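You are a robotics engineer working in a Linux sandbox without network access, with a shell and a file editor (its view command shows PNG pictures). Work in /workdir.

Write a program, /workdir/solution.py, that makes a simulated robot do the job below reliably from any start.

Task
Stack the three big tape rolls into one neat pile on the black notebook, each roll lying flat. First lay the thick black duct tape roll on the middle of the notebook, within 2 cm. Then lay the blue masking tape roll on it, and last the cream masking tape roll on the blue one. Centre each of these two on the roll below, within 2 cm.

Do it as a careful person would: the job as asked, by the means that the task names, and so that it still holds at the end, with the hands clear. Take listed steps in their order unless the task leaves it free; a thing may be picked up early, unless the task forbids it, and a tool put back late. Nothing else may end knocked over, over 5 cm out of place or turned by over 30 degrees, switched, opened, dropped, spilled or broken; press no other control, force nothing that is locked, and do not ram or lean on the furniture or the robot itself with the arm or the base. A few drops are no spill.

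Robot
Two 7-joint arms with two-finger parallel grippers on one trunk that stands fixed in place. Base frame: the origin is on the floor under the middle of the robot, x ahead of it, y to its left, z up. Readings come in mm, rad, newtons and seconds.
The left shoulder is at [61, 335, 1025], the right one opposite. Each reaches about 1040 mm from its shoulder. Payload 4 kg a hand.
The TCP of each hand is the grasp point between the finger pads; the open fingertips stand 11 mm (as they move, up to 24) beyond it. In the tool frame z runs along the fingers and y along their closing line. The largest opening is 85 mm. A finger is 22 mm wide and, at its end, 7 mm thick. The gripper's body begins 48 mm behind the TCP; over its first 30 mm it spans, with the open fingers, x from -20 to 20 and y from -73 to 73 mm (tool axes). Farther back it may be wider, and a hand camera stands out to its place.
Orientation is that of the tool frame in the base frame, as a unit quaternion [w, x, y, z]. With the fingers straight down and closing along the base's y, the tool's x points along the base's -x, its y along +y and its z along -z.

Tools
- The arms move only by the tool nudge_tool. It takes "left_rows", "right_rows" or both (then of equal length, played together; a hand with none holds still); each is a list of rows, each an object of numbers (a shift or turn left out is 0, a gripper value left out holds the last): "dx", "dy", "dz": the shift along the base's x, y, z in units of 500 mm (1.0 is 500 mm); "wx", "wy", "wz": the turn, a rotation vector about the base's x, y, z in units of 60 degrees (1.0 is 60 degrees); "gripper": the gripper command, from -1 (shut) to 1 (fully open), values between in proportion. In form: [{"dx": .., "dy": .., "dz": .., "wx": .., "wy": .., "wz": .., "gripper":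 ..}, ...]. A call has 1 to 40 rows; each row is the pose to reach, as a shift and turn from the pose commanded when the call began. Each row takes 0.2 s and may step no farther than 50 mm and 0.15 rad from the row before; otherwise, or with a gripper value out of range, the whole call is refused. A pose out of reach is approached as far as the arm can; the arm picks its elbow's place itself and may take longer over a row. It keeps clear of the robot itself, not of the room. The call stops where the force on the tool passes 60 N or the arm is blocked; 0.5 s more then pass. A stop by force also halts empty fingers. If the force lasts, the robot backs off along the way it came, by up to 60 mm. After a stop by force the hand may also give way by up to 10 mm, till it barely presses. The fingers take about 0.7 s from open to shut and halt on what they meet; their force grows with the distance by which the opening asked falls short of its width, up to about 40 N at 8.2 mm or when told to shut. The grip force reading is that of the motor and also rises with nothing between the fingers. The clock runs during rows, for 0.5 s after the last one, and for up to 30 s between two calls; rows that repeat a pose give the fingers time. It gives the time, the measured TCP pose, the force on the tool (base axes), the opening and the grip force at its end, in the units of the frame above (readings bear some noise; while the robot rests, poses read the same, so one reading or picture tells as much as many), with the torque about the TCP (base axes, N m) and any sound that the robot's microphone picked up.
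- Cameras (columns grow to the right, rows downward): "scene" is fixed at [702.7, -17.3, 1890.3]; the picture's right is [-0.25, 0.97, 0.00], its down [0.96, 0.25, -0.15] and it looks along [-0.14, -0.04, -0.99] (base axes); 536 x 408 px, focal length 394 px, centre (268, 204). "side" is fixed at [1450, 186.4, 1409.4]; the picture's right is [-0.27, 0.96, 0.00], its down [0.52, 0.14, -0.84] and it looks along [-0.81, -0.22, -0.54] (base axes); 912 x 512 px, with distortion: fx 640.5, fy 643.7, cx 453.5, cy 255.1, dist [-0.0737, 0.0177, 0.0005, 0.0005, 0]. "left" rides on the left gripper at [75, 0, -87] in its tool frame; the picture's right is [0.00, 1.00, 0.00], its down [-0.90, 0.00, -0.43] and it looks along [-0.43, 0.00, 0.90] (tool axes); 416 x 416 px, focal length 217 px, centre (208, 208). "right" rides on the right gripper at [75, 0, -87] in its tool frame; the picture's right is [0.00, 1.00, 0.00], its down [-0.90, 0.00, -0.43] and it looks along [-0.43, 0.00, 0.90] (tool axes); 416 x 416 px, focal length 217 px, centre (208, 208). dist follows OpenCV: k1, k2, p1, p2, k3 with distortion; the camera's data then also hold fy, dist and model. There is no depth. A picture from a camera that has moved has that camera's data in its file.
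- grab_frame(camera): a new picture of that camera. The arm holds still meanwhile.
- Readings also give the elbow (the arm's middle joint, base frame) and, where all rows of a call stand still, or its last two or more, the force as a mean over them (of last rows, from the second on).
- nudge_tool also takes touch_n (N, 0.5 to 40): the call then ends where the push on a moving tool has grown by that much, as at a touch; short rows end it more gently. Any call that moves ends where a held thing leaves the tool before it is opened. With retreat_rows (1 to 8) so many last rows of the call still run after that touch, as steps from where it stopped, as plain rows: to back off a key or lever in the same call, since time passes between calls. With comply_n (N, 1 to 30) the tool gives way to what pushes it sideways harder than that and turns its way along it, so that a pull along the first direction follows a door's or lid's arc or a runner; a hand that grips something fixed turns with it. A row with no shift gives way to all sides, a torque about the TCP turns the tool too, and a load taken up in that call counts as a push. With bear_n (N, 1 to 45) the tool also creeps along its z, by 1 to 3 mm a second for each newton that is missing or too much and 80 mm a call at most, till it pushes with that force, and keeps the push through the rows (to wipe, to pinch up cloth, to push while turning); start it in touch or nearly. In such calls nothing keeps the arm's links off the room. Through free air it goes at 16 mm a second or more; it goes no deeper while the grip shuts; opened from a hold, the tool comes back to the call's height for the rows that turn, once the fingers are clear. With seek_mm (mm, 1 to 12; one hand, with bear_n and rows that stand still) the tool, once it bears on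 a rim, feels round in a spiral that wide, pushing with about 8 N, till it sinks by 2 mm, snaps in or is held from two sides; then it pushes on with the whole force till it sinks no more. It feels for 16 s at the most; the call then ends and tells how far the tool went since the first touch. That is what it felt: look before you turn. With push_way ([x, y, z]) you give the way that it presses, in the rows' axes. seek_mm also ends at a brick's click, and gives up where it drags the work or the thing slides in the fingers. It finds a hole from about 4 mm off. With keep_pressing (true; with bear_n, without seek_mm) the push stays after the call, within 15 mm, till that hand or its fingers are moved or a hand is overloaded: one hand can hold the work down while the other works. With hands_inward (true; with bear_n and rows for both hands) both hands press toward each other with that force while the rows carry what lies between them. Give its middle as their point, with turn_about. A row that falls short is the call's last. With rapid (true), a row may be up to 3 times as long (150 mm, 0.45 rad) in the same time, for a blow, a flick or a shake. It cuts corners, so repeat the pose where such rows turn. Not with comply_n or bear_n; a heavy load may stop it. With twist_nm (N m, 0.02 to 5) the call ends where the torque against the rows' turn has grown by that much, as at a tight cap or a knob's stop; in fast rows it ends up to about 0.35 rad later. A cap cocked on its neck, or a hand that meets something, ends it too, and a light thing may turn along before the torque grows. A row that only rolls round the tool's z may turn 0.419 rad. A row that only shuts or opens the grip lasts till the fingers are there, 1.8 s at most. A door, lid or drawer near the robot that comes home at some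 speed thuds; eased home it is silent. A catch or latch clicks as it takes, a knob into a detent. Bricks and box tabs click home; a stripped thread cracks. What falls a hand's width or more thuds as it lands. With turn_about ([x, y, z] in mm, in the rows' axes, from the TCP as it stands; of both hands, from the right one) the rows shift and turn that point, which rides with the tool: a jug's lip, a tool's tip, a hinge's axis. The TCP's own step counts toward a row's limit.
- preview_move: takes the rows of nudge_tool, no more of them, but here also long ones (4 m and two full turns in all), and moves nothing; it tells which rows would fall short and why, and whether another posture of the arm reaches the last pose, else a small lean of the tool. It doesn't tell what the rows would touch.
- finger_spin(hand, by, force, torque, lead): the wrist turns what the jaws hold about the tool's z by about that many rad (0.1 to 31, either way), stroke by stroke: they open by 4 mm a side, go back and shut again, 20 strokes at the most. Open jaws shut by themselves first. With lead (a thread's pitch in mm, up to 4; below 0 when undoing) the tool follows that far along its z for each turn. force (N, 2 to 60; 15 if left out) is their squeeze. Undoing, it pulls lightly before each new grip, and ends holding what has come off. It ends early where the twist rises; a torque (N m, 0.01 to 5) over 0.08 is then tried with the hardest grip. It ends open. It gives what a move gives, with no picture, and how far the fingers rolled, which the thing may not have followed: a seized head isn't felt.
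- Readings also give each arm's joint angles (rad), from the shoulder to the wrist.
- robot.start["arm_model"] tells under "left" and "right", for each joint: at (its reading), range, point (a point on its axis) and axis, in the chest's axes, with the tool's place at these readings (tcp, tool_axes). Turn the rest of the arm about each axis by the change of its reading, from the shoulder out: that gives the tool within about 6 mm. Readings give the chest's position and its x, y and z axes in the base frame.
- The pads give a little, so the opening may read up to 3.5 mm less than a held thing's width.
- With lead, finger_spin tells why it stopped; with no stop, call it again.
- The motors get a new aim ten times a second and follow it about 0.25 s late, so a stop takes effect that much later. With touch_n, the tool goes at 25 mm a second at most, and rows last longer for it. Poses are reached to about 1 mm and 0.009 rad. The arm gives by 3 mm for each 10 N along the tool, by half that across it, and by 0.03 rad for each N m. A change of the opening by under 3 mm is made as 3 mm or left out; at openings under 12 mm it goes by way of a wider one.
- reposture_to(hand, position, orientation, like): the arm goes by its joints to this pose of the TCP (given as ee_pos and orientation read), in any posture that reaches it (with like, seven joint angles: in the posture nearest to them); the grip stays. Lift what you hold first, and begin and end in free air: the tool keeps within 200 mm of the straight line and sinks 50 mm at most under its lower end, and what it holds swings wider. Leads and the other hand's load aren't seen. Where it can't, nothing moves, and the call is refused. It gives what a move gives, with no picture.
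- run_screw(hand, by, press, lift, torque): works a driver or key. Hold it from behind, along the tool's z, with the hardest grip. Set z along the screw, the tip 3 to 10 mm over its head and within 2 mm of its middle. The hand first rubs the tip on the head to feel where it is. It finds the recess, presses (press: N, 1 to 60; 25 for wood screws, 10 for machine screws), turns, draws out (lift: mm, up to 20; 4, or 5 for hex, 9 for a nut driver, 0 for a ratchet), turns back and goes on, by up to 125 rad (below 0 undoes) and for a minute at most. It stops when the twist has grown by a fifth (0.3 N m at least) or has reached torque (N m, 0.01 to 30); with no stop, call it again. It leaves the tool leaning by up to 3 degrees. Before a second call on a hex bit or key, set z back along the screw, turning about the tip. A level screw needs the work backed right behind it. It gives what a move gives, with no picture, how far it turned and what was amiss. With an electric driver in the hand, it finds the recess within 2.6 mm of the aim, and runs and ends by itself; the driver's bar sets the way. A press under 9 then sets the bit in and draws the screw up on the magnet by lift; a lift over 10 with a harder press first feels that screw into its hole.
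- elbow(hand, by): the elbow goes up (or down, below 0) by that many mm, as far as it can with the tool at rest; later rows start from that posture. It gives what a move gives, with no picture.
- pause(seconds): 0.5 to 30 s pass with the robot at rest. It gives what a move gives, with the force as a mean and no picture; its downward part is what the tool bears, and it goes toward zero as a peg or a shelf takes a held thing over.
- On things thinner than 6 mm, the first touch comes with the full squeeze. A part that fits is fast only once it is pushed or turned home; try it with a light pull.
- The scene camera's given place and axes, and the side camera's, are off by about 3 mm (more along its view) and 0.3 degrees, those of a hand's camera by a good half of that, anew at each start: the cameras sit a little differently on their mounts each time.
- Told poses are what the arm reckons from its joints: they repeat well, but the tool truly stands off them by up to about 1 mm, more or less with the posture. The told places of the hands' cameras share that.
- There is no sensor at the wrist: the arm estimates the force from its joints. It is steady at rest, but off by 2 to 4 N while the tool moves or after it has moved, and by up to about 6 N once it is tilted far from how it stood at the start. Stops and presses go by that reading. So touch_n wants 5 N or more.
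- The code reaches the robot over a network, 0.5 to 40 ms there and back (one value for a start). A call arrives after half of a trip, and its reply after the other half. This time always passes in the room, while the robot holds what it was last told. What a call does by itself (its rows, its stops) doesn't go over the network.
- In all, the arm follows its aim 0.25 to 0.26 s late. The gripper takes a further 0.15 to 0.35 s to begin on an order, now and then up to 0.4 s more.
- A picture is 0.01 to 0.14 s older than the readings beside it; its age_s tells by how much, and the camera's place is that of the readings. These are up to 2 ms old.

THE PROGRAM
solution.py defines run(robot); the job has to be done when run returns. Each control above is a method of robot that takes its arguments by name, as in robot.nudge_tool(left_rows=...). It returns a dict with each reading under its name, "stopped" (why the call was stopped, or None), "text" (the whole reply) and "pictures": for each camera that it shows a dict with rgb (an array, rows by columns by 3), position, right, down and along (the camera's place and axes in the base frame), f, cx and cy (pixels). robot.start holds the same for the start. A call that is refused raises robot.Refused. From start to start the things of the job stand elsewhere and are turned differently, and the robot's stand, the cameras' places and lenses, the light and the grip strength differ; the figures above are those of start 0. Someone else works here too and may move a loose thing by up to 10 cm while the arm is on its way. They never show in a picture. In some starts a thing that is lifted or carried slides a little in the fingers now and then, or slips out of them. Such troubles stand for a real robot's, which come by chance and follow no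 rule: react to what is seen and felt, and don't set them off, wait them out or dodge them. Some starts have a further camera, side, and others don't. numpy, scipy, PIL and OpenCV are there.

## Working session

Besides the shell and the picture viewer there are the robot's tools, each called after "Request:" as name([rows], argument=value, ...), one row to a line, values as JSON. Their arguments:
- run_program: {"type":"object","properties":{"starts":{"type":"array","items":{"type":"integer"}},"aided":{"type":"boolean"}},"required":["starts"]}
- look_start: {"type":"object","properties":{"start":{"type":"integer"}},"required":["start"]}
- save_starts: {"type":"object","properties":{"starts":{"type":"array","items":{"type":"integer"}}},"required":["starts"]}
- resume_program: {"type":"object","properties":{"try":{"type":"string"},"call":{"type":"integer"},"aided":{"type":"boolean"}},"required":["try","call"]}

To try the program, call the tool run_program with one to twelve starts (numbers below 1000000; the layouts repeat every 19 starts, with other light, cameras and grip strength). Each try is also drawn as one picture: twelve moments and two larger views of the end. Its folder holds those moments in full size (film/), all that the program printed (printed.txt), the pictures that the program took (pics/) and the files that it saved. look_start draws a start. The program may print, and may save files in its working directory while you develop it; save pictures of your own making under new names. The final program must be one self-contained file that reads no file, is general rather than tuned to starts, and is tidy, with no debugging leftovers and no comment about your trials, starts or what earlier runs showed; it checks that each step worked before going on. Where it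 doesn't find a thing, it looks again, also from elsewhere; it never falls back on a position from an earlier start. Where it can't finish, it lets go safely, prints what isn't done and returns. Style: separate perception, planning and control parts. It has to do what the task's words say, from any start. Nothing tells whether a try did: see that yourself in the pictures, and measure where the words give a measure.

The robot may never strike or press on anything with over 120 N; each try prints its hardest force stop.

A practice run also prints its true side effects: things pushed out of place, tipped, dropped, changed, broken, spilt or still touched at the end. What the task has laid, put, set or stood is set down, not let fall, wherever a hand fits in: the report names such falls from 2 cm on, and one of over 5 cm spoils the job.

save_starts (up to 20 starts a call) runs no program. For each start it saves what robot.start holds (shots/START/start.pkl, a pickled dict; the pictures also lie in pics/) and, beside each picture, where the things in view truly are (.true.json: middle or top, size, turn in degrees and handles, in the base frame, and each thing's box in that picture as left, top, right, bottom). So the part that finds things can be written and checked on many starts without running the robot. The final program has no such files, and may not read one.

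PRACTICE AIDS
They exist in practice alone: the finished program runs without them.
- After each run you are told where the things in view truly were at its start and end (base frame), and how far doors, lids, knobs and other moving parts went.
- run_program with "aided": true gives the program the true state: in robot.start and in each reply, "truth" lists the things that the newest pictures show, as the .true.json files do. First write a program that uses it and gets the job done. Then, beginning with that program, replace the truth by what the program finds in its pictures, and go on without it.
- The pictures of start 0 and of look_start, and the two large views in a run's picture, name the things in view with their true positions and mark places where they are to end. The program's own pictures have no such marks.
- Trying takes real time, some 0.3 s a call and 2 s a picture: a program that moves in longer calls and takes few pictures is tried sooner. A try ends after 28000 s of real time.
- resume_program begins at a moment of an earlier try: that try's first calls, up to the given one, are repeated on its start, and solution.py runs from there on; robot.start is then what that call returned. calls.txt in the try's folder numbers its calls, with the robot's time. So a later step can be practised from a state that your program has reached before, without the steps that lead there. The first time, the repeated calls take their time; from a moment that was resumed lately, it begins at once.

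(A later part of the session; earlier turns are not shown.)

View /workdir/pics/ov0.png

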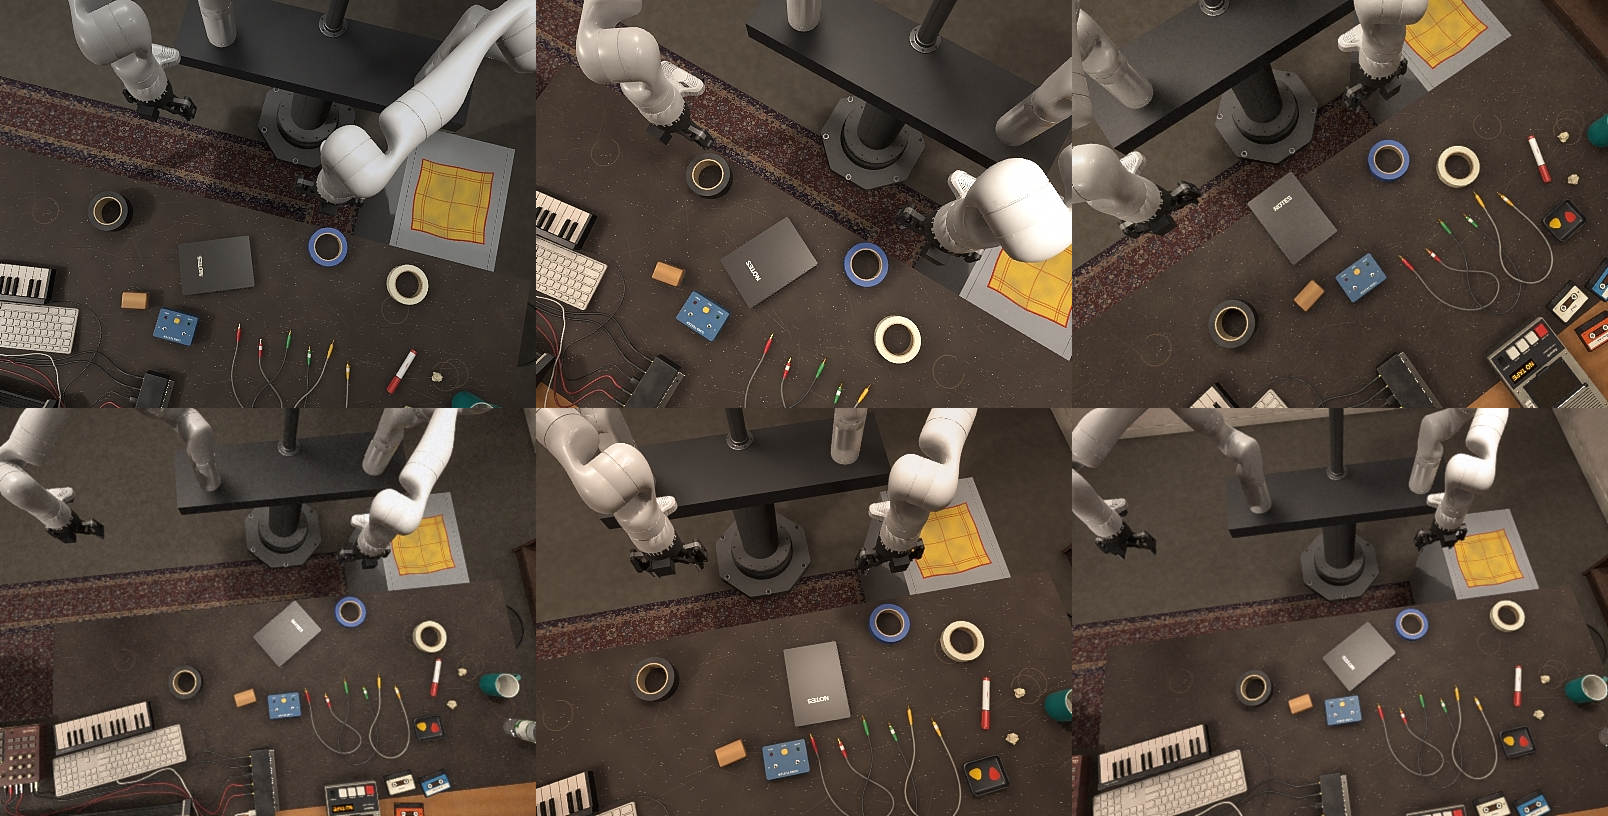

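View /workdir/pics/ov1.png

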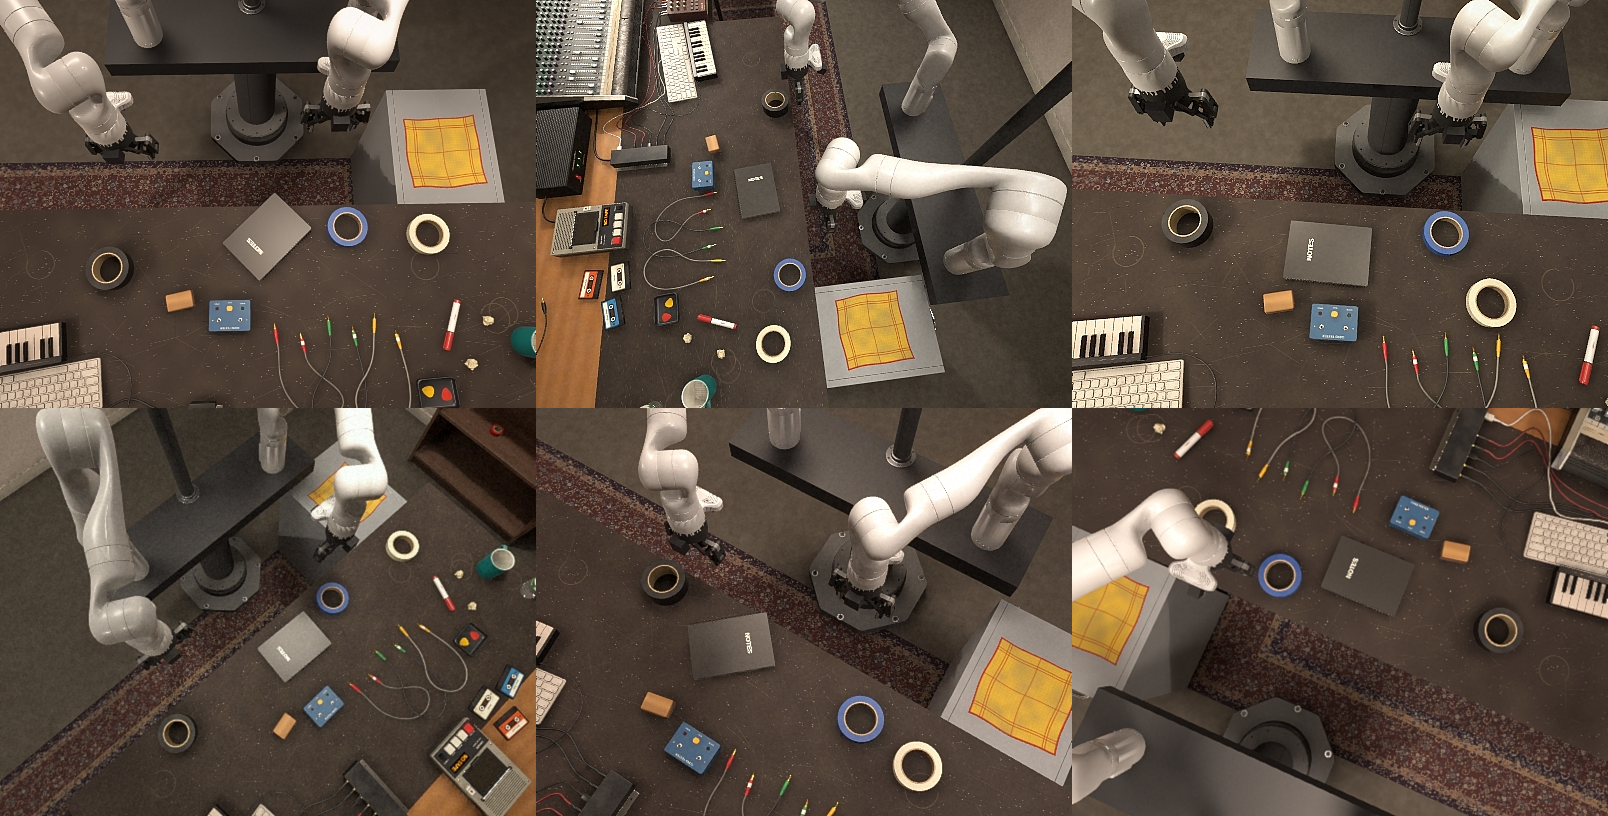

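View /workdir/pics/ov2.png

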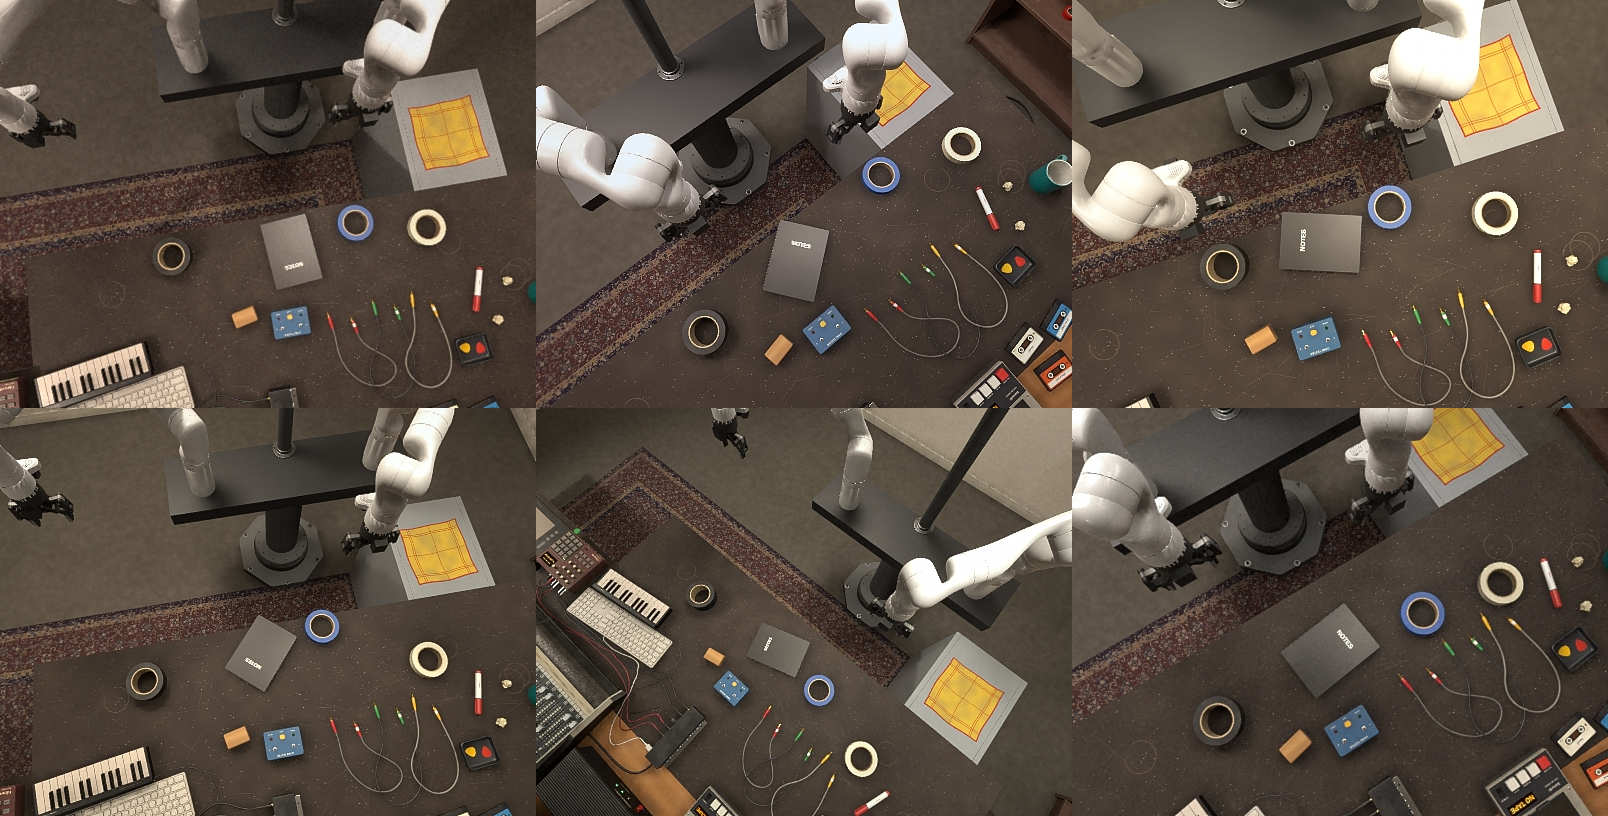

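```bash
cd /workdir; cat > common.py <<'E'
import pickle, json, glob, numpy as np, cv2
def load(i):
    return pickle.load(open(f'shots/{i}/start.pkl','rb'))
def truth(i):
    seen={}
    for f in glob.glob(f'shots/{i}/pics/*.true.json'):
        for t in json.load(open(f))['things']:
            if t['name'] in('duct tape','notebook','masking tape'): seen[(t['name'],tuple(t['centre']))]=t
    T={}
    m=[]
    for t in seen.values():
        if t['name']=='duct tape': T['duct']=t
        elif t['name']=='notebook': T['notebook']=t
        else: m.append(t)
    m.sort(key=lambda t:t['centre'][1]); T['blue'],T['cream']=m
    return T
def proj(p,X):
    d=np.asarray(X,float)-p['position']
    z=d@p['along']; x=d@p['right']/z; y=d@p['down']/z
    if 'dist' in p:
        k1,k2,p1,p2,k3=p['dist']; r2=x*x+y*y; s=1+k1*r2+k2*r2*r2+k3*r2**3
        x,y=x*s+2*p1*x*y+p2*(r2+2*x*x), y*s+p1*(r2+2*y*y)+2*p2*x*y
    return np.stack([p['cx']+p['f']*x,p['cy']+p.get('fy',p['f'])*y],-1)
def ortho(p,c,z,half,step):
    g=np.arange(-half,half+1e-6,step); X,Y=np.meshgrid(c[0]+g,c[1]+g,indexing='ij')
    uv=proj(p,np.stack([X,Y,np.full_like(X,z)],-1)).astype(np.float32)-0.5
    return cv2.remap(p['rgb'],uv[...,0],uv[...,1],cv2.INTER_CUBIC)
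E
python3 -c "
from common import *
from PIL import Image
rows=[]
for i in range(19):
    T=truth(i)
    print(i,{k:[int(np.hypot(T[k]['centre'][0]-61,T[k]['centre'][1]-s*335)) for s in (1,-1)] for k in ('duct','notebook','blue','cream')})
for i in (0,3,9,11,16,17):
    s=load(i);T=truth(i)
    r=[ortho(s['pictures']['scene'],T[k]['centre'],T[k]['foot_top_z'][1],h,h/130) for k,h in (('duct',80),('notebook',150),('blue',80),('cream',80))]
    rows.append(np.vstack(r))
Image.fromarray(np.hstack(rows)).save('pics/z.png')
"
```

```text
0 {'duct': [1040, 643], 'notebook': [853, 720], 'blue': [592, 739], 'cream': [611, 950]}
1 {'duct': [829, 529], 'notebook': [746, 702], 'blue': [542, 721], 'cream': [636, 918]}
2 {'duct': [1034, 688], 'notebook': [741, 561], 'blue': [595, 731], 'cream': [688, 921]}
3 {'duct': [1116, 783], 'notebook': [761, 676], 'blue': [607, 756], 'cream': [707, 1039]}
4 {'duct': [913, 627], 'notebook': [750, 832], 'blue': [587, 887], 'cream': [699, 1088]}
5 {'duct': [1035, 737], 'notebook': [764, 736], 'blue': [608, 773], 'cream': [630, 1045]}
6 {'duct': [1035, 738], 'notebook': [713, 750], 'blue': [631, 868], 'cream': [670, 1053]}
7 {'duct': [952, 583], 'notebook': [781, 750], 'blue': [589, 869], 'cream': [689, 1082]}
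8 {'duct': [1040, 585], 'notebook': [795, 614], 'blue': [576, 686], 'cream': [706, 881]}
9 {'duct': [1047, 582], 'notebook': [724, 628], 'blue': [586, 708], 'cream': [587, 977]}
10 {'duct': [891, 571], 'notebook': [762, 662], 'blue': [622, 870], 'cream': [657, 1014]}
11 {'duct': [995, 657], 'notebook': [752, 705], 'blue': [580, 742], 'cream': [616, 945]}
12 {'duct': [1042, 654], 'notebook': [821, 715], 'blue': [674, 761], 'cream': [683, 943]}
13 {'duct': [940, 616], 'notebook': [731, 670], 'blue': [575, 853], 'cream': [693, 1108]}
14 {'duct': [805, 581], 'notebook': [671, 690], 'blue': [570, 787], 'cream': [675, 1047]}
15 {'duct': [1154, 732], 'notebook': [856, 663], 'blue': [694, 685], 'cream': [772, 1003]}
16 {'duct': [1130, 774], 'notebook': [847, 747], 'blue': [765, 851], 'cream': [813, 1073]}
17 {'duct': [1006, 655], 'notebook': [779, 675], 'blue': [714, 836], 'cream': [730, 1010]}
18 {'duct': [976, 670], 'notebook': [704, 674], 'blue': [579, 750], 'cream': [727, 1111]}
```

View /workdir/pics/z.png

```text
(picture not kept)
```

```bash
cd /workdir; python3 -c "
from common import *
for i in range(20):
    s=load(i); print(i,s['left_joint angles'],s['right_joint angles'])
"
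cat > solution.py <<'E'
import pickle, time
import numpy as np
from scipy.spatial.transform import Rotation as Rot

SH = {'left': np.array([61., 335, 1025]), 'right': np.array([61., -335, 1025])}
UP = np.array([0, 0, 1.])
LOG = []

def frame(psi, th):
    r = np.array([np.cos(psi), np.sin(psi), 0])
    z = np.sin(th) * r - np.cos(th) * UP
    x = np.cos(th) * r + np.sin(th) * UP
    return np.column_stack([x, np.cross(z, x), z])

class Bot:
    def __init__(s, robot):
        s.r = robot; s.last = robot.start; s.things = {}
        s.psi = {'left': -np.pi, 'right': np.pi}; s.th = {'left': 0., 'right': 0.}
        s.note(robot.start)
    def note(s, rep, tag=None):
        s.last = rep
        for t in rep.get('truth', []) or []:
            n = t['name']
            if n == 'masking tape':
                continue
            if n in ('duct tape', 'notebook'): s.things[n] = t
        m = [t for t in rep.get('truth', []) or [] if t['name'] == 'masking tape']
        if 'blue' not in s.things:
            m.sort(key=lambda t: t['centre'][1]); s.things['blue'], s.things['cream'] = m[0], m[-1]
        else:
            for t in m:
                k = min(('blue', 'cream'), key=lambda k: abs((s.things[k]['yaw'] - t['yaw'] + 180) % 360 - 180) * 0.5 + np.linalg.norm(np.subtract(s.things[k]['centre'], t['centre'])))
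                if getattr(s, 'held', None) in ('blue', 'cream'):
                    o = 'cream' if s.held == 'blue' else 'blue'
                    k = o if np.linalg.norm(np.subtract(s.things[o]['centre'], t['centre'])) < 15 else s.held
                s.things[k] = t
        return rep
    def pose(s, h):
        q = s.last[h + '_orientation']
        return np.array(s.last[h + '_ee_pos']), Rot.from_quat(q[1:] + q[:1]).as_matrix()
    def snap(s, cam, tag):
        rep = s.r.grab_frame(camera=cam); s.note(rep)
        LOG.append(dict(tag=tag, cam=cam, pic=dict(rep['pictures'][cam]), things=dict(s.things), read={k: v for k, v in rep.items() if k not in ('pictures', 'truth', 'text')}))
    def move(s, h, p, psi=None, th=None, grip=None, step=40., **kw):
        psi = s.psi[h] if psi is None else psi; th = s.th[h] if th is None else th
        p0, R0 = s.pose(h); psi0, th0 = s.psi[h], s.th[h]
        n = int(max(2, np.ceil(1.3 * max(np.linalg.norm(p - p0) / step, np.hypot(psi - psi0, th - th0) / 0.125))))
        u = np.linspace(0, 1, n + 1)[1:]; u = 0.5 * u + 0.5 * u * u * (3 - 2 * u)
        path = [(p0 + (p - p0) * a, frame(psi0 + (psi - psi0) * a, th0 + (th - th0) * a)) for a in u]
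        for k in range(0, n, 20):
            pb, Rb = (p0, R0) if k == 0 else path[k - 1]
            rows = []
            for q, R in path[k:k + 20]:
                d = (q - pb) / 500; w = Rot.from_matrix(R @ Rb.T).as_rotvec() / (np.pi / 3)
                row = dict(zip(('dx', 'dy', 'dz', 'wx', 'wy', 'wz'), map(float, [*d, *w])))
                if grip is not None: row['gripper'] = grip
                rows.append(row)
            t = time.time()
            rep = s.note(s.r.nudge_tool(**{h + '_rows': rows}, **kw))
            if rep['stopped']: break
        s.psi[h], s.th[h] = psi, th
        q, R = s.pose(h)
        print(f"{rep['clock']:.1f} {h} err {np.round(q - p, 1)} {Rot.from_matrix(R @ frame(psi, th).T).magnitude():.3f} F {rep[h + '_wrist_force']} T {rep[h + '_ft_torque']} w {rep[h + '_gripper_width']} q {rep[h + '_joint angles']} el {rep[h + '_elbow']} stop {rep['stopped']} pics {list(rep.get('pictures', {}))}")
        return rep
    def grip(s, h, g):
        rep = s.note(s.r.nudge_tool(**{h + '_rows': [{'gripper': g}] * 3}))
        print('grip', rep['clock'], rep[h + '_gripper_width'], rep[h + '_grasp_force'], rep[h + '_wrist_force'], rep['stopped'])

def head(h, c, th, side):
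    d = c[:2] - SH[h][:2]
    return np.arctan2(d[1], d[0]) + side * 0.5 * np.arctan2(47.5, 300 * np.sin(th))

def tcp(c, bottom, H, low, psi, th, side):
    R = frame(psi, th); r = np.array([np.cos(psi), np.sin(psi), 0])
    tip = np.array([c[0], c[1], bottom + low + 11 * np.sin(th)]) + r * (H - low) * np.tan(th) / 2 - side * 47.5 * R[:, 1]
    return tip - 23.5 * R[:, 2]

def run(robot):
    try:
        job(robot)
    finally:
        pickle.dump(LOG, open('log.pkl', 'wb'))

def job(robot):
    b = Bot(robot)
    print(robot.start['truth'])
    park = {'left': np.array([430., 520, 960]), 'right': np.array([430., -520, 960])}
    for h in ('left', 'right'):
        b.move(h, park[h], 0.3 if h == 'left' else -0.3, np.radians(25), grip=0.1)
    print(b.last['text'])
    b.snap('scene', 'parked')
    below = 'notebook'
    for k, h, H, low in (('duct tape', 'right', 48, 16), ('blue', 'left', 25, 4), ('cream', 'left', 25, 4)):
        nb = np.array(b.things['notebook']['centre']); c = np.array(b.things[k]['centre'])
        far = max(np.linalg.norm((x - SH[h])[:2]) for x in (nb, c))
        th = max(np.radians(25), np.arcsin((far - 695) / 310))
        side = 1 if h == 'right' else -1
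        print('==', k, np.degrees(th))
        if k == 'duct tape':
            psi = head(h, nb, th, side); R = frame(psi, th)
            b.move(h, nb + [0, 0, 130] - 90 * np.array([np.cos(psi), np.sin(psi), 0]), psi, th); b.snap(h, 'notebook')
        for tries in range(4):
            c = np.array(b.things[k]['centre']); psi = head(h, c, th, side); R = frame(psi, th)
            g = tcp(c, b.things[k]['foot_top_z'][0], H, low, psi, th, side)
            b.move(h, g - 130 * R[:, 2], psi, th, grip=0.1); b.snap(h, 'look ' + k)
            if np.linalg.norm(c - b.things[k]['centre']) > 3: print('MOVED', c, b.things[k]); continue
            b.move(h, g - (H - low + 15) / np.cos(th) * R[:, 2]); b.snap(h, 'near ' + k)
            if np.linalg.norm(c - b.things[k]['centre']) > 3: print('MOVED near', c, b.things[k]); continue
            break
        b.move(h, g, touch_n=10); b.snap(h, 'at ' + k)
        b.held = k
        b.grip(h, -1); b.snap(h, 'shut ' + k); print(b.things[k])
        top = b.things[below]['foot_top_z'][1]
        b.move(h, g + [0, 0, top + 30 - b.things[k]['foot_top_z'][0]], step=25); b.snap(h, 'lifted ' + k); print(b.things[k])
        t = np.array(b.things[below]['centre']); psi = head(h, t, th, side); r = np.array([np.cos(psi), np.sin(psi), 0])
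        g = tcp(t, top, H, low, psi, th, side)
        b.move(h, g + [0, 0, 60] - 120 * r, psi, step=30); b.snap(h, 'before ' + k); b.snap('scene', 'before ' + k); print(b.things[k])
        t = np.array(b.things[below]['centre']); g = tcp(t, top, H, low, psi, th, side)
        b.move(h, g + [0, 0, 15], step=30); b.snap(h, 'over ' + k); print(b.things[k])
        b.move(h, g - [0, 0, 6], touch_n=6, step=3); b.snap(h, 'down ' + k); print(b.last['text'][:300]); print(b.things[k])
        b.grip(h, 0.1)
        p, R = b.pose(h)
        b.move(h, p - 130 * R[:, 2], step=25); b.snap(h, 'after ' + k); print(b.things[k])
        b.held = None
        if k != 'blue':
            b.move(h, park[h], 0.3 if h == 'left' else -0.3); b.snap('scene', 'after ' + k)
        below = k
E
```

```text
0 [0.267, 0.621, -0.447, 1.093, 0.255, 1.478, 2.478] [-0.873, 0.668, -1.588, 1.628, 0.668, 1.538, 2.393]
1 [-0.15, 0.464, -0.691, 1.381, 0.295, 1.4, 2.604] [-0.599, 0.813, -1.157, 1.475, 0.752, 1.342, 2.529]
2 [0.093, 0.6, -0.565, 1.333, 0.319, 1.299, 2.477] [0.513, 0.476, 0.901, 1.56, -0.384, 1.29, -2.702]
3 [0.079, 0.59, -0.6, 1.283, 0.328, 1.365, 2.477] [-0.995, 0.449, -0.171, 1.499, 0.079, 1.199, -2.33]
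4 [-0.468, 0.805, -1.108, 1.354, 0.712, 1.407, 2.519] [-0.127, 0.555, -0.773, 1.389, 0.386, 1.351, 2.487]
5 [-0.251, 0.469, -0.723, 1.564, 0.325, 1.229, 2.615] [-0.723, 0.428, 0.115, 1.48, -0.051, 1.236, -2.299]
6 [-0.082, 0.492, -0.614, 1.435, 0.284, 1.306, 2.59] [-0.443, 0.754, -1.077, 1.356, 0.656, 1.407, 2.525]
7 [0.028, 0.531, -0.503, 1.459, 0.262, 1.22, 2.58] [-0.524, 0.784, -1.103, 1.475, 0.709, 1.319, 2.506]
8 [0.433, 0.522, -0.312, 1.447, 0.164, 1.201, 2.375] [0.206, 0.403, 0.798, 1.463, -0.288, 1.395, -2.539]
9 [0.101, 0.579, -0.524, 1.346, 0.288, 1.292, 2.512] [0.621, 0.36, 1.061, 1.658, -0.323, 1.316, -2.648]
10 [-0.044, 0.571, -0.663, 1.426, 0.356, 1.264, 2.492] [-0.239, 0.768, -0.855, 1.311, 0.574, 1.311, 2.527]
11 [-0.276, 0.742, -0.836, 1.367, 0.553, 1.271, 2.553] [-0.897, 0.435, -0.052, 1.477, 0.023, 1.23, -2.3]
12 [0.36, 0.435, -0.346, 1.388, 0.147, 1.344, 2.433] [-0.742, 0.499, 0.311, 1.583, -0.166, 1.086, -2.047]
13 [-0.353, 0.691, -1.051, 1.414, 0.599, 1.377, 2.431] [-0.209, 0.536, -0.869, 1.361, 0.405, 1.426, 2.496]
14 [-0.436, 0.499, -0.977, 1.548, 0.422, 1.321, 2.553] [-0.134, 0.595, -0.752, 1.51, 0.424, 1.203, 2.456]
15 [0.145, 0.616, -0.539, 1.283, 0.312, 1.325, 2.466] [-1.11, 0.429, -0.082, 1.466, 0.035, 1.248, -2.119]
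16 [0.108, 0.553, -0.504, 1.297, 0.262, 1.356, 2.538] [-1.005, 0.428, -0.124, 1.442, 0.054, 1.274, -2.265]
17 [0.105, 0.604, -0.522, 1.382, 0.304, 1.234, 2.489] [-0.698, 0.691, -1.454, 1.609, 0.689, 1.464, 2.334]
18 [-0.11, 0.48, -0.627, 1.447, 0.284, 1.306, 2.604] [-0.382, 0.623, -0.97, 1.419, 0.511, 1.368, 2.538]
19 [0.157, 0.62, -0.539, 1.257, 0.311, 1.346, 2.461] [0.447, 0.812, 1.114, 1.36, -0.724, 1.401, -2.491]
```

Request:
run_program(starts=[0], aided=true)

```text
start 0: the program crashed; ended at 17 s after 5 calls; force stops 0; side effects: none; picture: runs/002_start0/film.png
truly, at the start (base frame, mm): duct tape middle [684.0, -498.0, 734.0], turned -47.0 degrees; notebook middle [759.0, -156.0, 716.0], turned -158.0 degrees; masking tape middle [623.0, 146.0, 722.0], turned -105.0 degrees; masking tape middle [670.0, 395.0, 722.0], turned -61.0 degrees
truly, at the end (base frame, mm): duct tape middle [684.0, -498.0, 734.0], turned -47.0 degrees; notebook middle [759.0, -156.0, 716.0], turned -158.0 degrees; masking tape middle [623.0, 146.0, 722.0], turned -105.0 degrees; masking tape middle [670.0, 395.0, 722.0], turned -61.0 degrees; duster middle [372.0, 518.0, 621.0], its own corners [[241.0, 635.0, 621.0], [253.0, 396.0, 622.0], [495.0, 406.0, 621.0], [483.0, 645.0, 623.0]], 100% lying open
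15.0, 48.0], 'yaw': -47.0, 'tilt': 0, 'foot_top_z': [710.0, 758.0]}, {'name': 'notebook', 'centre': [759.0, -156.0, 716.0], 'size': [155.0, 210.0, 13.0], 'yaw': -158.0, 'tilt': 0, 'foot_top_z': [710.0, 723.0]}, {'name': 'masking tape', 'centre': [623.0, 146.0, 722.0], 'size': [112.0, 112.0, 25.0], 'yaw': -105.0, 'tilt': 0, 'foot_top_z': [710.0, 735.0]}, {'name': 'masking tape', 'centre': [670.0, 395.0, 722.0], 'size': [112.0, 112.0, 25.0], 'yaw': -61.0, 'tilt': 0, 'foot_top_z': [710.0, 735.0]}]
8.6 left err [0.2 0.3 0.4] 0.004 F [-0.9, -2.8, -0.7] T [0.55, -0.2, 0.18] w 47.2 q [-0.339, 0.108, 0.244, 2.164, -0.323, 0.469, 0.532] el [103.1, 350.6, 1442.9] stop None pics []
17.0 right err [ 0.9 -0.2 -0.1] 0.005 F [0.9, 1.6, -1.1] T [-0.33, 0.04, -0.11] w 47.2 q [-1.185, 0.168, -0.702, 2.142, 0.037, 0.442, 0.183] el [79.0, -394.1, 1439.9] stop None pics []
clock: 17.0
left_ee_pos: [430.2, 520.1, 960.4]
left_orientation: [-0.032, 0.965, 0.147, 0.215]
left_wrist_force: [-1.5, -1.6, -1.6]
left_ft_torque: [0.21, -0.31, -0.03]
left_gripper_width: 47.2
left_grasp_force: 0.0
left_joint angles: [-0.339, 0.108, 0.244, 2.164, -0.321, 0.469, 0.531]
left_elbow: [101.9, 351.1, 1442.9]
right_ee_pos: [430.9, -520.2, 959.9]
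right_orientation: [0.031, 0.965, -0.146, 0.216]
right_wrist_force: [0.9, 1.6, -1.1]
right_ft_torque: [-0.33, 0.04, -0.11]
right_gripper_width: 47.2
right_grasp_force: 0.1
right_joint angles: [-1.185, 0.168, -0.702, 2.142, 0.037, 0.442, 0.183]
right_elbow: [79.0, -394.1, 1439.9]
right joints allow a turn about the tool's z of: [3.491, -4.014]
chest position: [-0.2, 0.0, 1024.9]
chest axes: [[1.0, 0.0, 0.0], [0.0, 1.0, 0.0], [0.0, 0.0, 1.0]]
== duct tape 25.0
Traceback (most recent call last):
  File "solution.py", line 80, in run
    job(robot)
    ~~~^^^^^^^
  File "solution.py", line 101, in job
    b.move(h, nb + [0, 0, 130] - 90 * np.array([np.cos(psi), np.sin(psi), 0]), psi, th); b.snap(h, 'notebook')
    ~~~~~~^^^^^^^^^^^^^^^^^^^^^^^^^^^^^^^^^^^^^^^^^^^^^^^^^^^^^^^^^^^^^^^^^^^^^^^^^^^^^
  File "solution.py", line 46, in move
    p0, R0 = s.pose(h); psi0, th0 = s.psi[h], s.th[h]
             ~~~~~~^^^
  File "solution.py", line 39, in pose
    q = s.last[h + '_orientation']
        ~~~~~~^^^^^^^^^^^^^^^^^^^^
KeyError: 'right_orientation'
```

```bash
cd /workdir; sed -i 's/        s.last = rep$/        s.last = {**s.last, **rep}/; s/for k, v in rep.items() if k not in/for k, v in s.last.items() if k not in/; s/    print(robot.start\[.truth.\])//; s/    print(b.last\[.text.\])$//' solution.py; ls runs/002_start0 runs/002_start0/*/; cat runs/002_start0/calls.txt | cut -c1-200
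```

```text
runs/002_start0:
calls.txt
film
film.png
log.pkl
pics
printed.txt
solution.py

runs/002_start0/film/:
00_0s.png
01_0s.png
02_9s.png
03_9s.png
04_9s.png
05_17s.png
06_17s.png
07_17s.png
08_17s.png
09_17s.png
10_17s.png
11_17s.png

runs/002_start0/pics/:
000_left.json
000_left.png
000_right.json
000_right.png
000_scene.json
000_scene.png
000_side.json
000_side.png
007_scene.json
007_scene.png
1 4.6 s nudge_tool
2 8.6 s nudge_tool
3 13.1 s nudge_tool
4 17.0 s nudge_tool
5 17.0 s grab_frame
```

Request:
run_program(starts=[0], aided=true)

```text
start 0: the program ran to its end; ended at 94 s after 72 calls; force stops 0; side effects: none; picture: runs/003_start0/film.png
truly, at the start (base frame, mm): duct tape middle [684.0, -498.0, 734.0], turned -47.0 degrees; notebook middle [759.0, -156.0, 716.0], turned -158.0 degrees; masking tape middle [623.0, 146.0, 722.0], turned -105.0 degrees; masking tape middle [670.0, 395.0, 722.0], turned -61.0 degrees
truly, at the end (base frame, mm): duct tape middle [759.0, -154.0, 747.0], turned -18.0 degrees; notebook middle [759.0, -156.0, 716.0], turned -158.0 degrees; masking tape middle [758.0, -156.0, 783.0], turned -121.0 degrees; masking tape middle [758.0, -158.0, 808.0], turned -103.0 degrees; duster middle [372.0, 518.0, 621.0], its own corners [[241.0, 635.0, 621.0], [253.0, 396.0, 622.0], [495.0, 406.0, 621.0], [483.0, 645.0, 623.0]], 100% lying open
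truly, parts that move: test button slides from 0 (shut) to 2 (open) mm: -0 at the start, -0 to -0 on the way, -0 at the end; low c piano key turns from 0 (shut) to 4 (open) degrees: -0 at the start, -0 to -0 on the way, -0 at the end; low d piano key turns from 0 (shut) to 4 (open) degrees: -0 at the start, -0 to -0 on the way, -0 at the end; low c sharp piano key turns from 0 (shut) to 4 (open) degrees: -0 at the start, -0 to -0 on the way, -0 at the end; low e piano key turns from 0 (shut) to 4 (open) degrees: -0 at the start, -0 to -0 on the way, -0 at the end; ctrl key slides from 0 (shut) to 2 (open) mm: -0 at the start, -0 to -0 on the way, -0 at the end; low d sharp piano key turns from 0 (shut) to 4 (open) degrees: -0 at the start, -0 to -0 on the way, -0 at the end; fn key slides from 0 (shut) to 2 (open) mm: -0 at the start, -0 to -0 on the way, -0 at the end
45, -0.133, 2.059, -0.328, 0.005, 0.464] el [273.0, 374.0, 1385.1] stop None pics []
69.5 left err [0.1 0.2 0.5] 0.003 F [-2.7, -2.3, 0.1] T [0.31, -0.37, 0.11] w 47.2 q [-0.171, 0.777, -0.15, 1.936, -0.311, -0.099, 0.461] el [348.9, 386.1, 1325.9] stop None pics []
71.7 left err [ 0.3  0.  -0.4] 0.003 F [-1.1, -2.4, -2.3] T [0.21, -0.29, 0.12] w 47.2 q [-0.169, 0.885, -0.161, 1.861, -0.34, -0.136, 0.501] el [379.0, 390.0, 1292.1] stop None pics []
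grip 73.4 20.3 40.1 [-0.6, -2.0, -1.0] None
{'name': 'masking tape', 'centre': [671.0, 394.0, 723.0], 'size': [112.0, 112.0, 25.0], 'yaw': -62.0, 'tilt': 0, 'foot_top_z': [710.0, 736.0]}
75.4 left err [-0.3 -1.  -0.2] 0.004 F [-2.4, -0.6, -2.9] T [0.01, -0.5, 0.1] w 20.3 q [-0.058, 0.625, 0.0, 1.84, -0.361, 0.148, 0.452] el [305.1, 349.2, 1365.9] stop None pics []
{'name': 'masking tape', 'centre': [670.0, 393.0, 839.0], 'size': [112.0, 112.0, 25.0], 'yaw': -62.0, 'tilt': 1, 'foot_top_z': [825.0, 852.0]}
80.0 left err [-0.2 -0.2 -0.5] 0.005 F [-1.5, -1.8, -2.4] T [0.22, -0.3, 0.05] w 20.3 q [0.639, 0.789, 0.054, 1.353, -0.26, 0.485, 0.353] el [303.0, 155.9, 1321.1] stop None pics []
{'name': 'masking tape', 'centre': [671.0, -75.0, 868.0], 'size': [112.0, 112.0, 25.0], 'yaw': -103.0, 'tilt': 0, 'foot_top_z': [855.0, 881.0]}
81.9 left err [ 0.2  0.6 -0. ] 0.006 F [-0.8, -1.4, -1.4] T [0.2, -0.26, 0.05] w 20.3 q [0.682, 1.133, 0.14, 0.752, -0.271, 0.735, 0.262] el [359.0, 94.1, 1203.1] stop None pics []
{'name': 'masking tape', 'centre': [758.0, -157.0, 824.0], 'size': [112.0, 112.0, 25.0], 'yaw': -103.0, 'tilt': 1, 'foot_top_z': [811.0, 837.0]}
84.4 left err [ 0.8 -0.5  6. ] 0.006 F [-2.4, -1.8, 4.1] T [0.58, -0.2, 0.3] w 20.3 q [0.677, 1.159, 0.133, 0.74, -0.272, 0.728, 0.264] el [363.8, 92.1, 1193.0] stop None pics []
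taken
{'name': 'masking tape', 'centre': [758.0, -158.0, 809.0], 'size': [112.0, 112.0, 25.0], 'yaw': -103.0, 'tilt': 0, 'foot_top_z': [796.0, 821.0]}
grip 86.4 46.4 0.0 [-1.4, -3.0, -1.5] None
88.3 left err [-0.6  1.1 -6.5] 0.007 F [-1.0, -1.7, -0.9] T [0.11, -0.33, 0.13] w 46.4 q [0.682, 0.857, 0.126, 1.049, -0.244, 0.717, 0.274] el [311.0, 133.0, 1300.0] stop None pics []
{'name': 'masking tape', 'centre': [758.0, -158.0, 808.0], 'size': [112.0, 112.0, 25.0], 'yaw': -103.0, 'tilt': 0, 'foot_top_z': [796.0, 821.0]}
93.9 left err [-0.4 -0.5  0.8] 0.010 F [-1.1, -1.6, -2.7] T [0.28, -0.29, 0.05] w 46.4 q [-0.225, 0.075, 0.396, 2.271, -0.62, 0.339, 0.857] el [92.1, 343.1, 1444.0] stop None pics []
```

View /workdir/runs/003_start0/film.png

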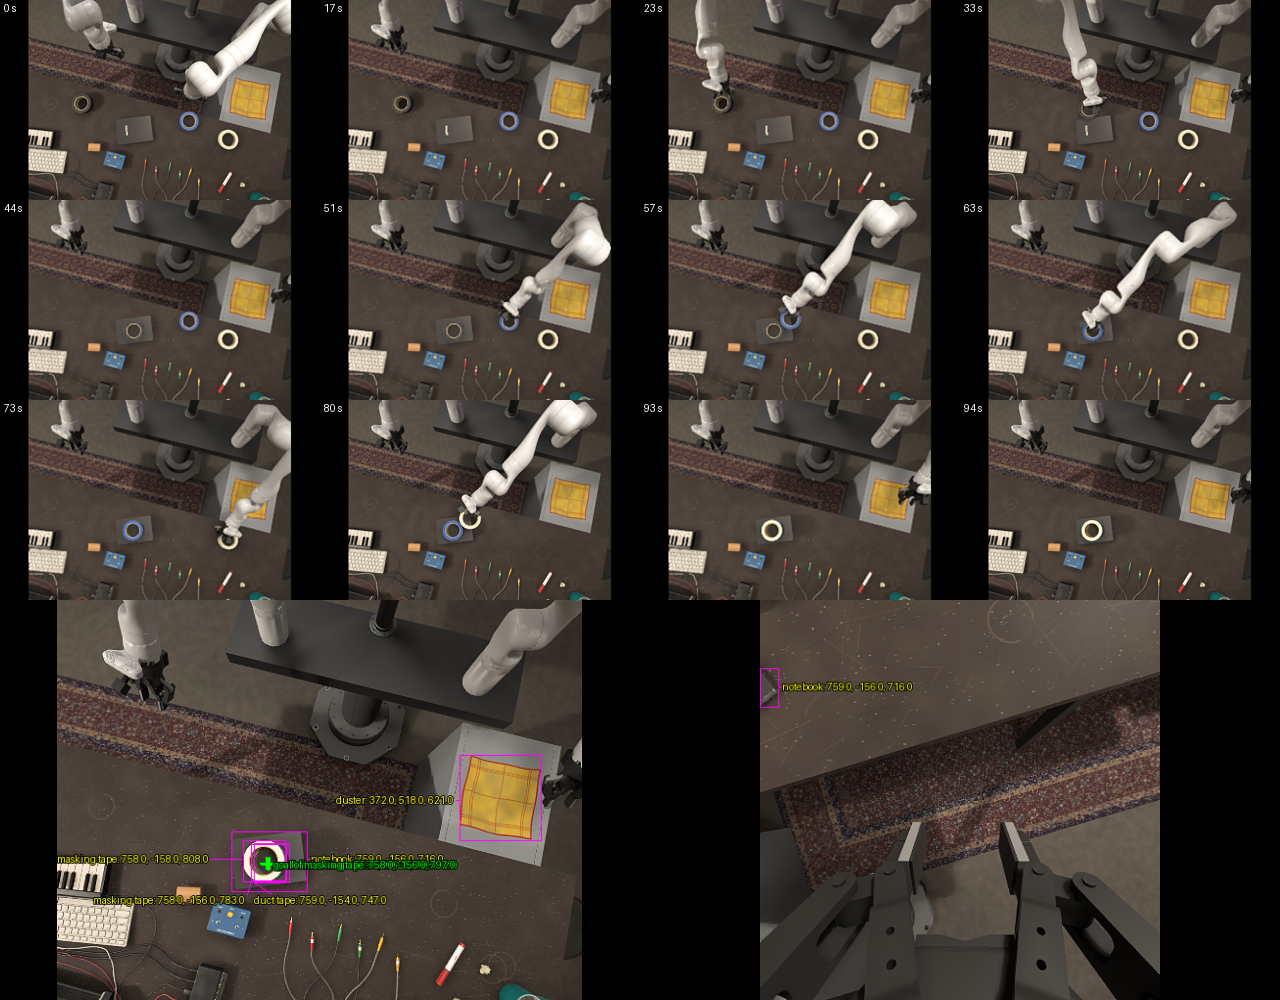

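```bash
cd /workdir; cut -c1-230 runs/003_start0/printed.txt | head -24; cat > sheet.py <<'E'
import pickle,sys,numpy as np,cv2
from PIL import Image
L=pickle.load(open(sys.argv[1]+'/log.pkl','rb'))
sel=[e for e in L if e['cam']!='scene'][int(sys.argv[2]):int(sys.argv[3])]
n=4
W=np.zeros((416*((len(sel)+n-1)//n),416*n,3),np.uint8)
for k,e in enumerate(sel):
    im=e['pic']['rgb'].copy(); cv2.putText(im,e['tag'],(4,14),0,0.5,(0,255,0),1)
    W[k//n*416:k//n*416+416,k%n*416:k%n*416+416]=im
Image.fromarray(W).save('pics/sheet.png')
E
python3 sheet.py runs/003_start0 0 12
```

```text
8.5 left err [ 0.4 -0.1  0. ] 0.005 F [-0.6, -2.8, 0.2] T [0.36, -0.09, 0.17] w 47.2 q [-0.34, 0.108, 0.243, 2.166, -0.33, 0.466, 0.541] el [103.1, 350.6, 1442.9] stop None pics []
16.9 right err [ 0.7 -0.6  0.4] 0.004 F [0.6, 1.8, -0.8] T [-0.32, 0.07, -0.2] w 47.2 q [-1.183, 0.168, -0.7, 2.138, 0.033, 0.445, 0.187] el [79.0, -394.1, 1439.9] stop None pics []
== duct tape 25.0
20.4 right err [-1.   0.8 -0.3] 0.005 F [0.9, 0.3, 0.1] T [0.07, 0.11, 0.03] w 47.2 q [-0.131, 0.782, -0.492, 1.597, 0.557, 0.45, -0.19] el [350.9, -374.0, 1325.0] stop None pics []
22.7 right err [ 0.7  0.5 -0.1] 0.004 F [-0.5, 2.2, 0.8] T [-0.32, -0.15, -0.06] w 47.2 q [-0.503, 0.63, -0.4, 1.768, 0.482, 0.379, -0.264] el [272.9, -454.1, 1366.0] stop None pics []
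23.8 right err [-0.3 -1.2 -0. ] 0.008 F [0.1, 1.4, -0.5] T [-0.29, -0.17, -0.21] w 47.2 q [-0.421, 0.796, -0.293, 1.709, 0.518, 0.253, -0.297] el [331.1, -457.1, 1321.1] stop None pics []
26.4 right err [ 0.   0.7 -0.1] 0.005 F [-0.1, 0.5, 0.9] T [-0.09, 0.03, 0.02] w 47.2 q [-0.353, 0.908, -0.22, 1.635, 0.527, 0.206, -0.318] el [367.9, -449.0, 1285.2] stop None pics []
grip 28.1 22.0 39.7 [0.5, 1.1, 1.1] None
{'name': 'duct tape', 'centre': [684.0, -495.0, 734.0], 'size': [115.0, 115.0, 48.0], 'yaw': -47.0, 'tilt': 0, 'foot_top_z': [710.0, 758.0]}
29.2 right err [ 0.5 -0.2 -0.7] 0.005 F [-0.1, 2.8, -3.5] T [-0.36, -0.16, -0.29] w 22.0 q [-0.403, 0.838, -0.295, 1.625, 0.503, 0.295, -0.278] el [344.0, -457.0, 1308.1] stop None pics []
{'name': 'duct tape', 'centre': [685.0, -496.0, 776.0], 'size': [115.0, 115.0, 48.0], 'yaw': -47.0, 'tilt': 1, 'foot_top_z': [751.0, 800.0]}
32.6 right err [ 0.  -0.1  0.9] 0.003 F [-0.3, -0.5, -1.8] T [0.15, 0.05, 0.01] w 22.0 q [0.002, 0.723, -0.367, 1.77, 0.578, 0.291, -0.323] el [337.0, -334.8, 1342.0] stop None pics []
{'name': 'duct tape', 'centre': [649.0, -204.0, 807.0], 'size': [115.0, 115.0, 48.0], 'yaw': -18.0, 'tilt': 0, 'foot_top_z': [783.0, 832.0]}
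34.4 right err [-0.8 -0.3 -1.3] 0.003 F [0.7, 0.7, -2.9] T [0.08, 0.04, 0.12] w 22.0 q [0.065, 1.011, -0.426, 1.319, 0.611, 0.485, -0.284] el [415.0, -313.0, 1250.9] stop None pics []
{'name': 'duct tape', 'centre': [757.0, -154.0, 760.0], 'size': [115.0, 115.0, 48.0], 'yaw': -18.0, 'tilt': 0, 'foot_top_z': [736.0, 784.0]}
36.8 right err [1.1 0.3 6.7] 0.004 F [-0.1, 1.4, -0.4] T [-0.14, 0.16, 0.13] w 22.0 q [0.072, 1.033, -0.412, 1.314, 0.614, 0.464, -0.29] el [419.0, -310.0, 1243.1] stop stopped in row 9 (right hand): the force on the tool changed 
taken
{'name': 'duct tape', 'centre': [759.0, -154.0, 747.0], 'size': [115.0, 115.0, 48.0], 'yaw': -18.0, 'tilt': 0, 'foot_top_z': [723.0, 771.0]}
grip 38.5 47.2 0.0 [0.1, 1.4, 0.7] None
40.4 right err [-0.1 -0.7 -0.1] 0.010 F [0.1, 1.8, 0.0] T [-0.23, 0.01, -0.15] w 47.2 q [-0.033, 0.766, -0.511, 1.482, 0.529, 0.565, -0.241] el [349.0, -346.1, 1329.8] stop None pics []
{'name': 'duct tape', 'centre': [759.0, -154.0, 747.0], 'size': [115.0, 115.0, 48.0], 'yaw': -18.0, 'tilt': 0, 'foot_top_z': [723.0, 771.0]}
44.1 right err [0.  0.4 0.1] 0.006 F [-0.4, 1.9, -0.2] T [-0.23, -0.19, -0.14] w 47.2 q [-1.11, 0.157, -0.618, 2.136, 0.002, 0.452, 0.22] el [82.0, -389.1, 1440.9] stop None pics []
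== blue 30.727485678135505
47.5 left err [-0.2 -0.3 -0.3] 0.007 F [-0.9, -1.2, -1.9] T [0.23, -0.25, 0.15] w 47.2 q [0.248, 0.515, -0.134, 2.119, -0.351, -0.019, 0.478] el [262.0, 284.9, 1391.0] stop None pics []
```

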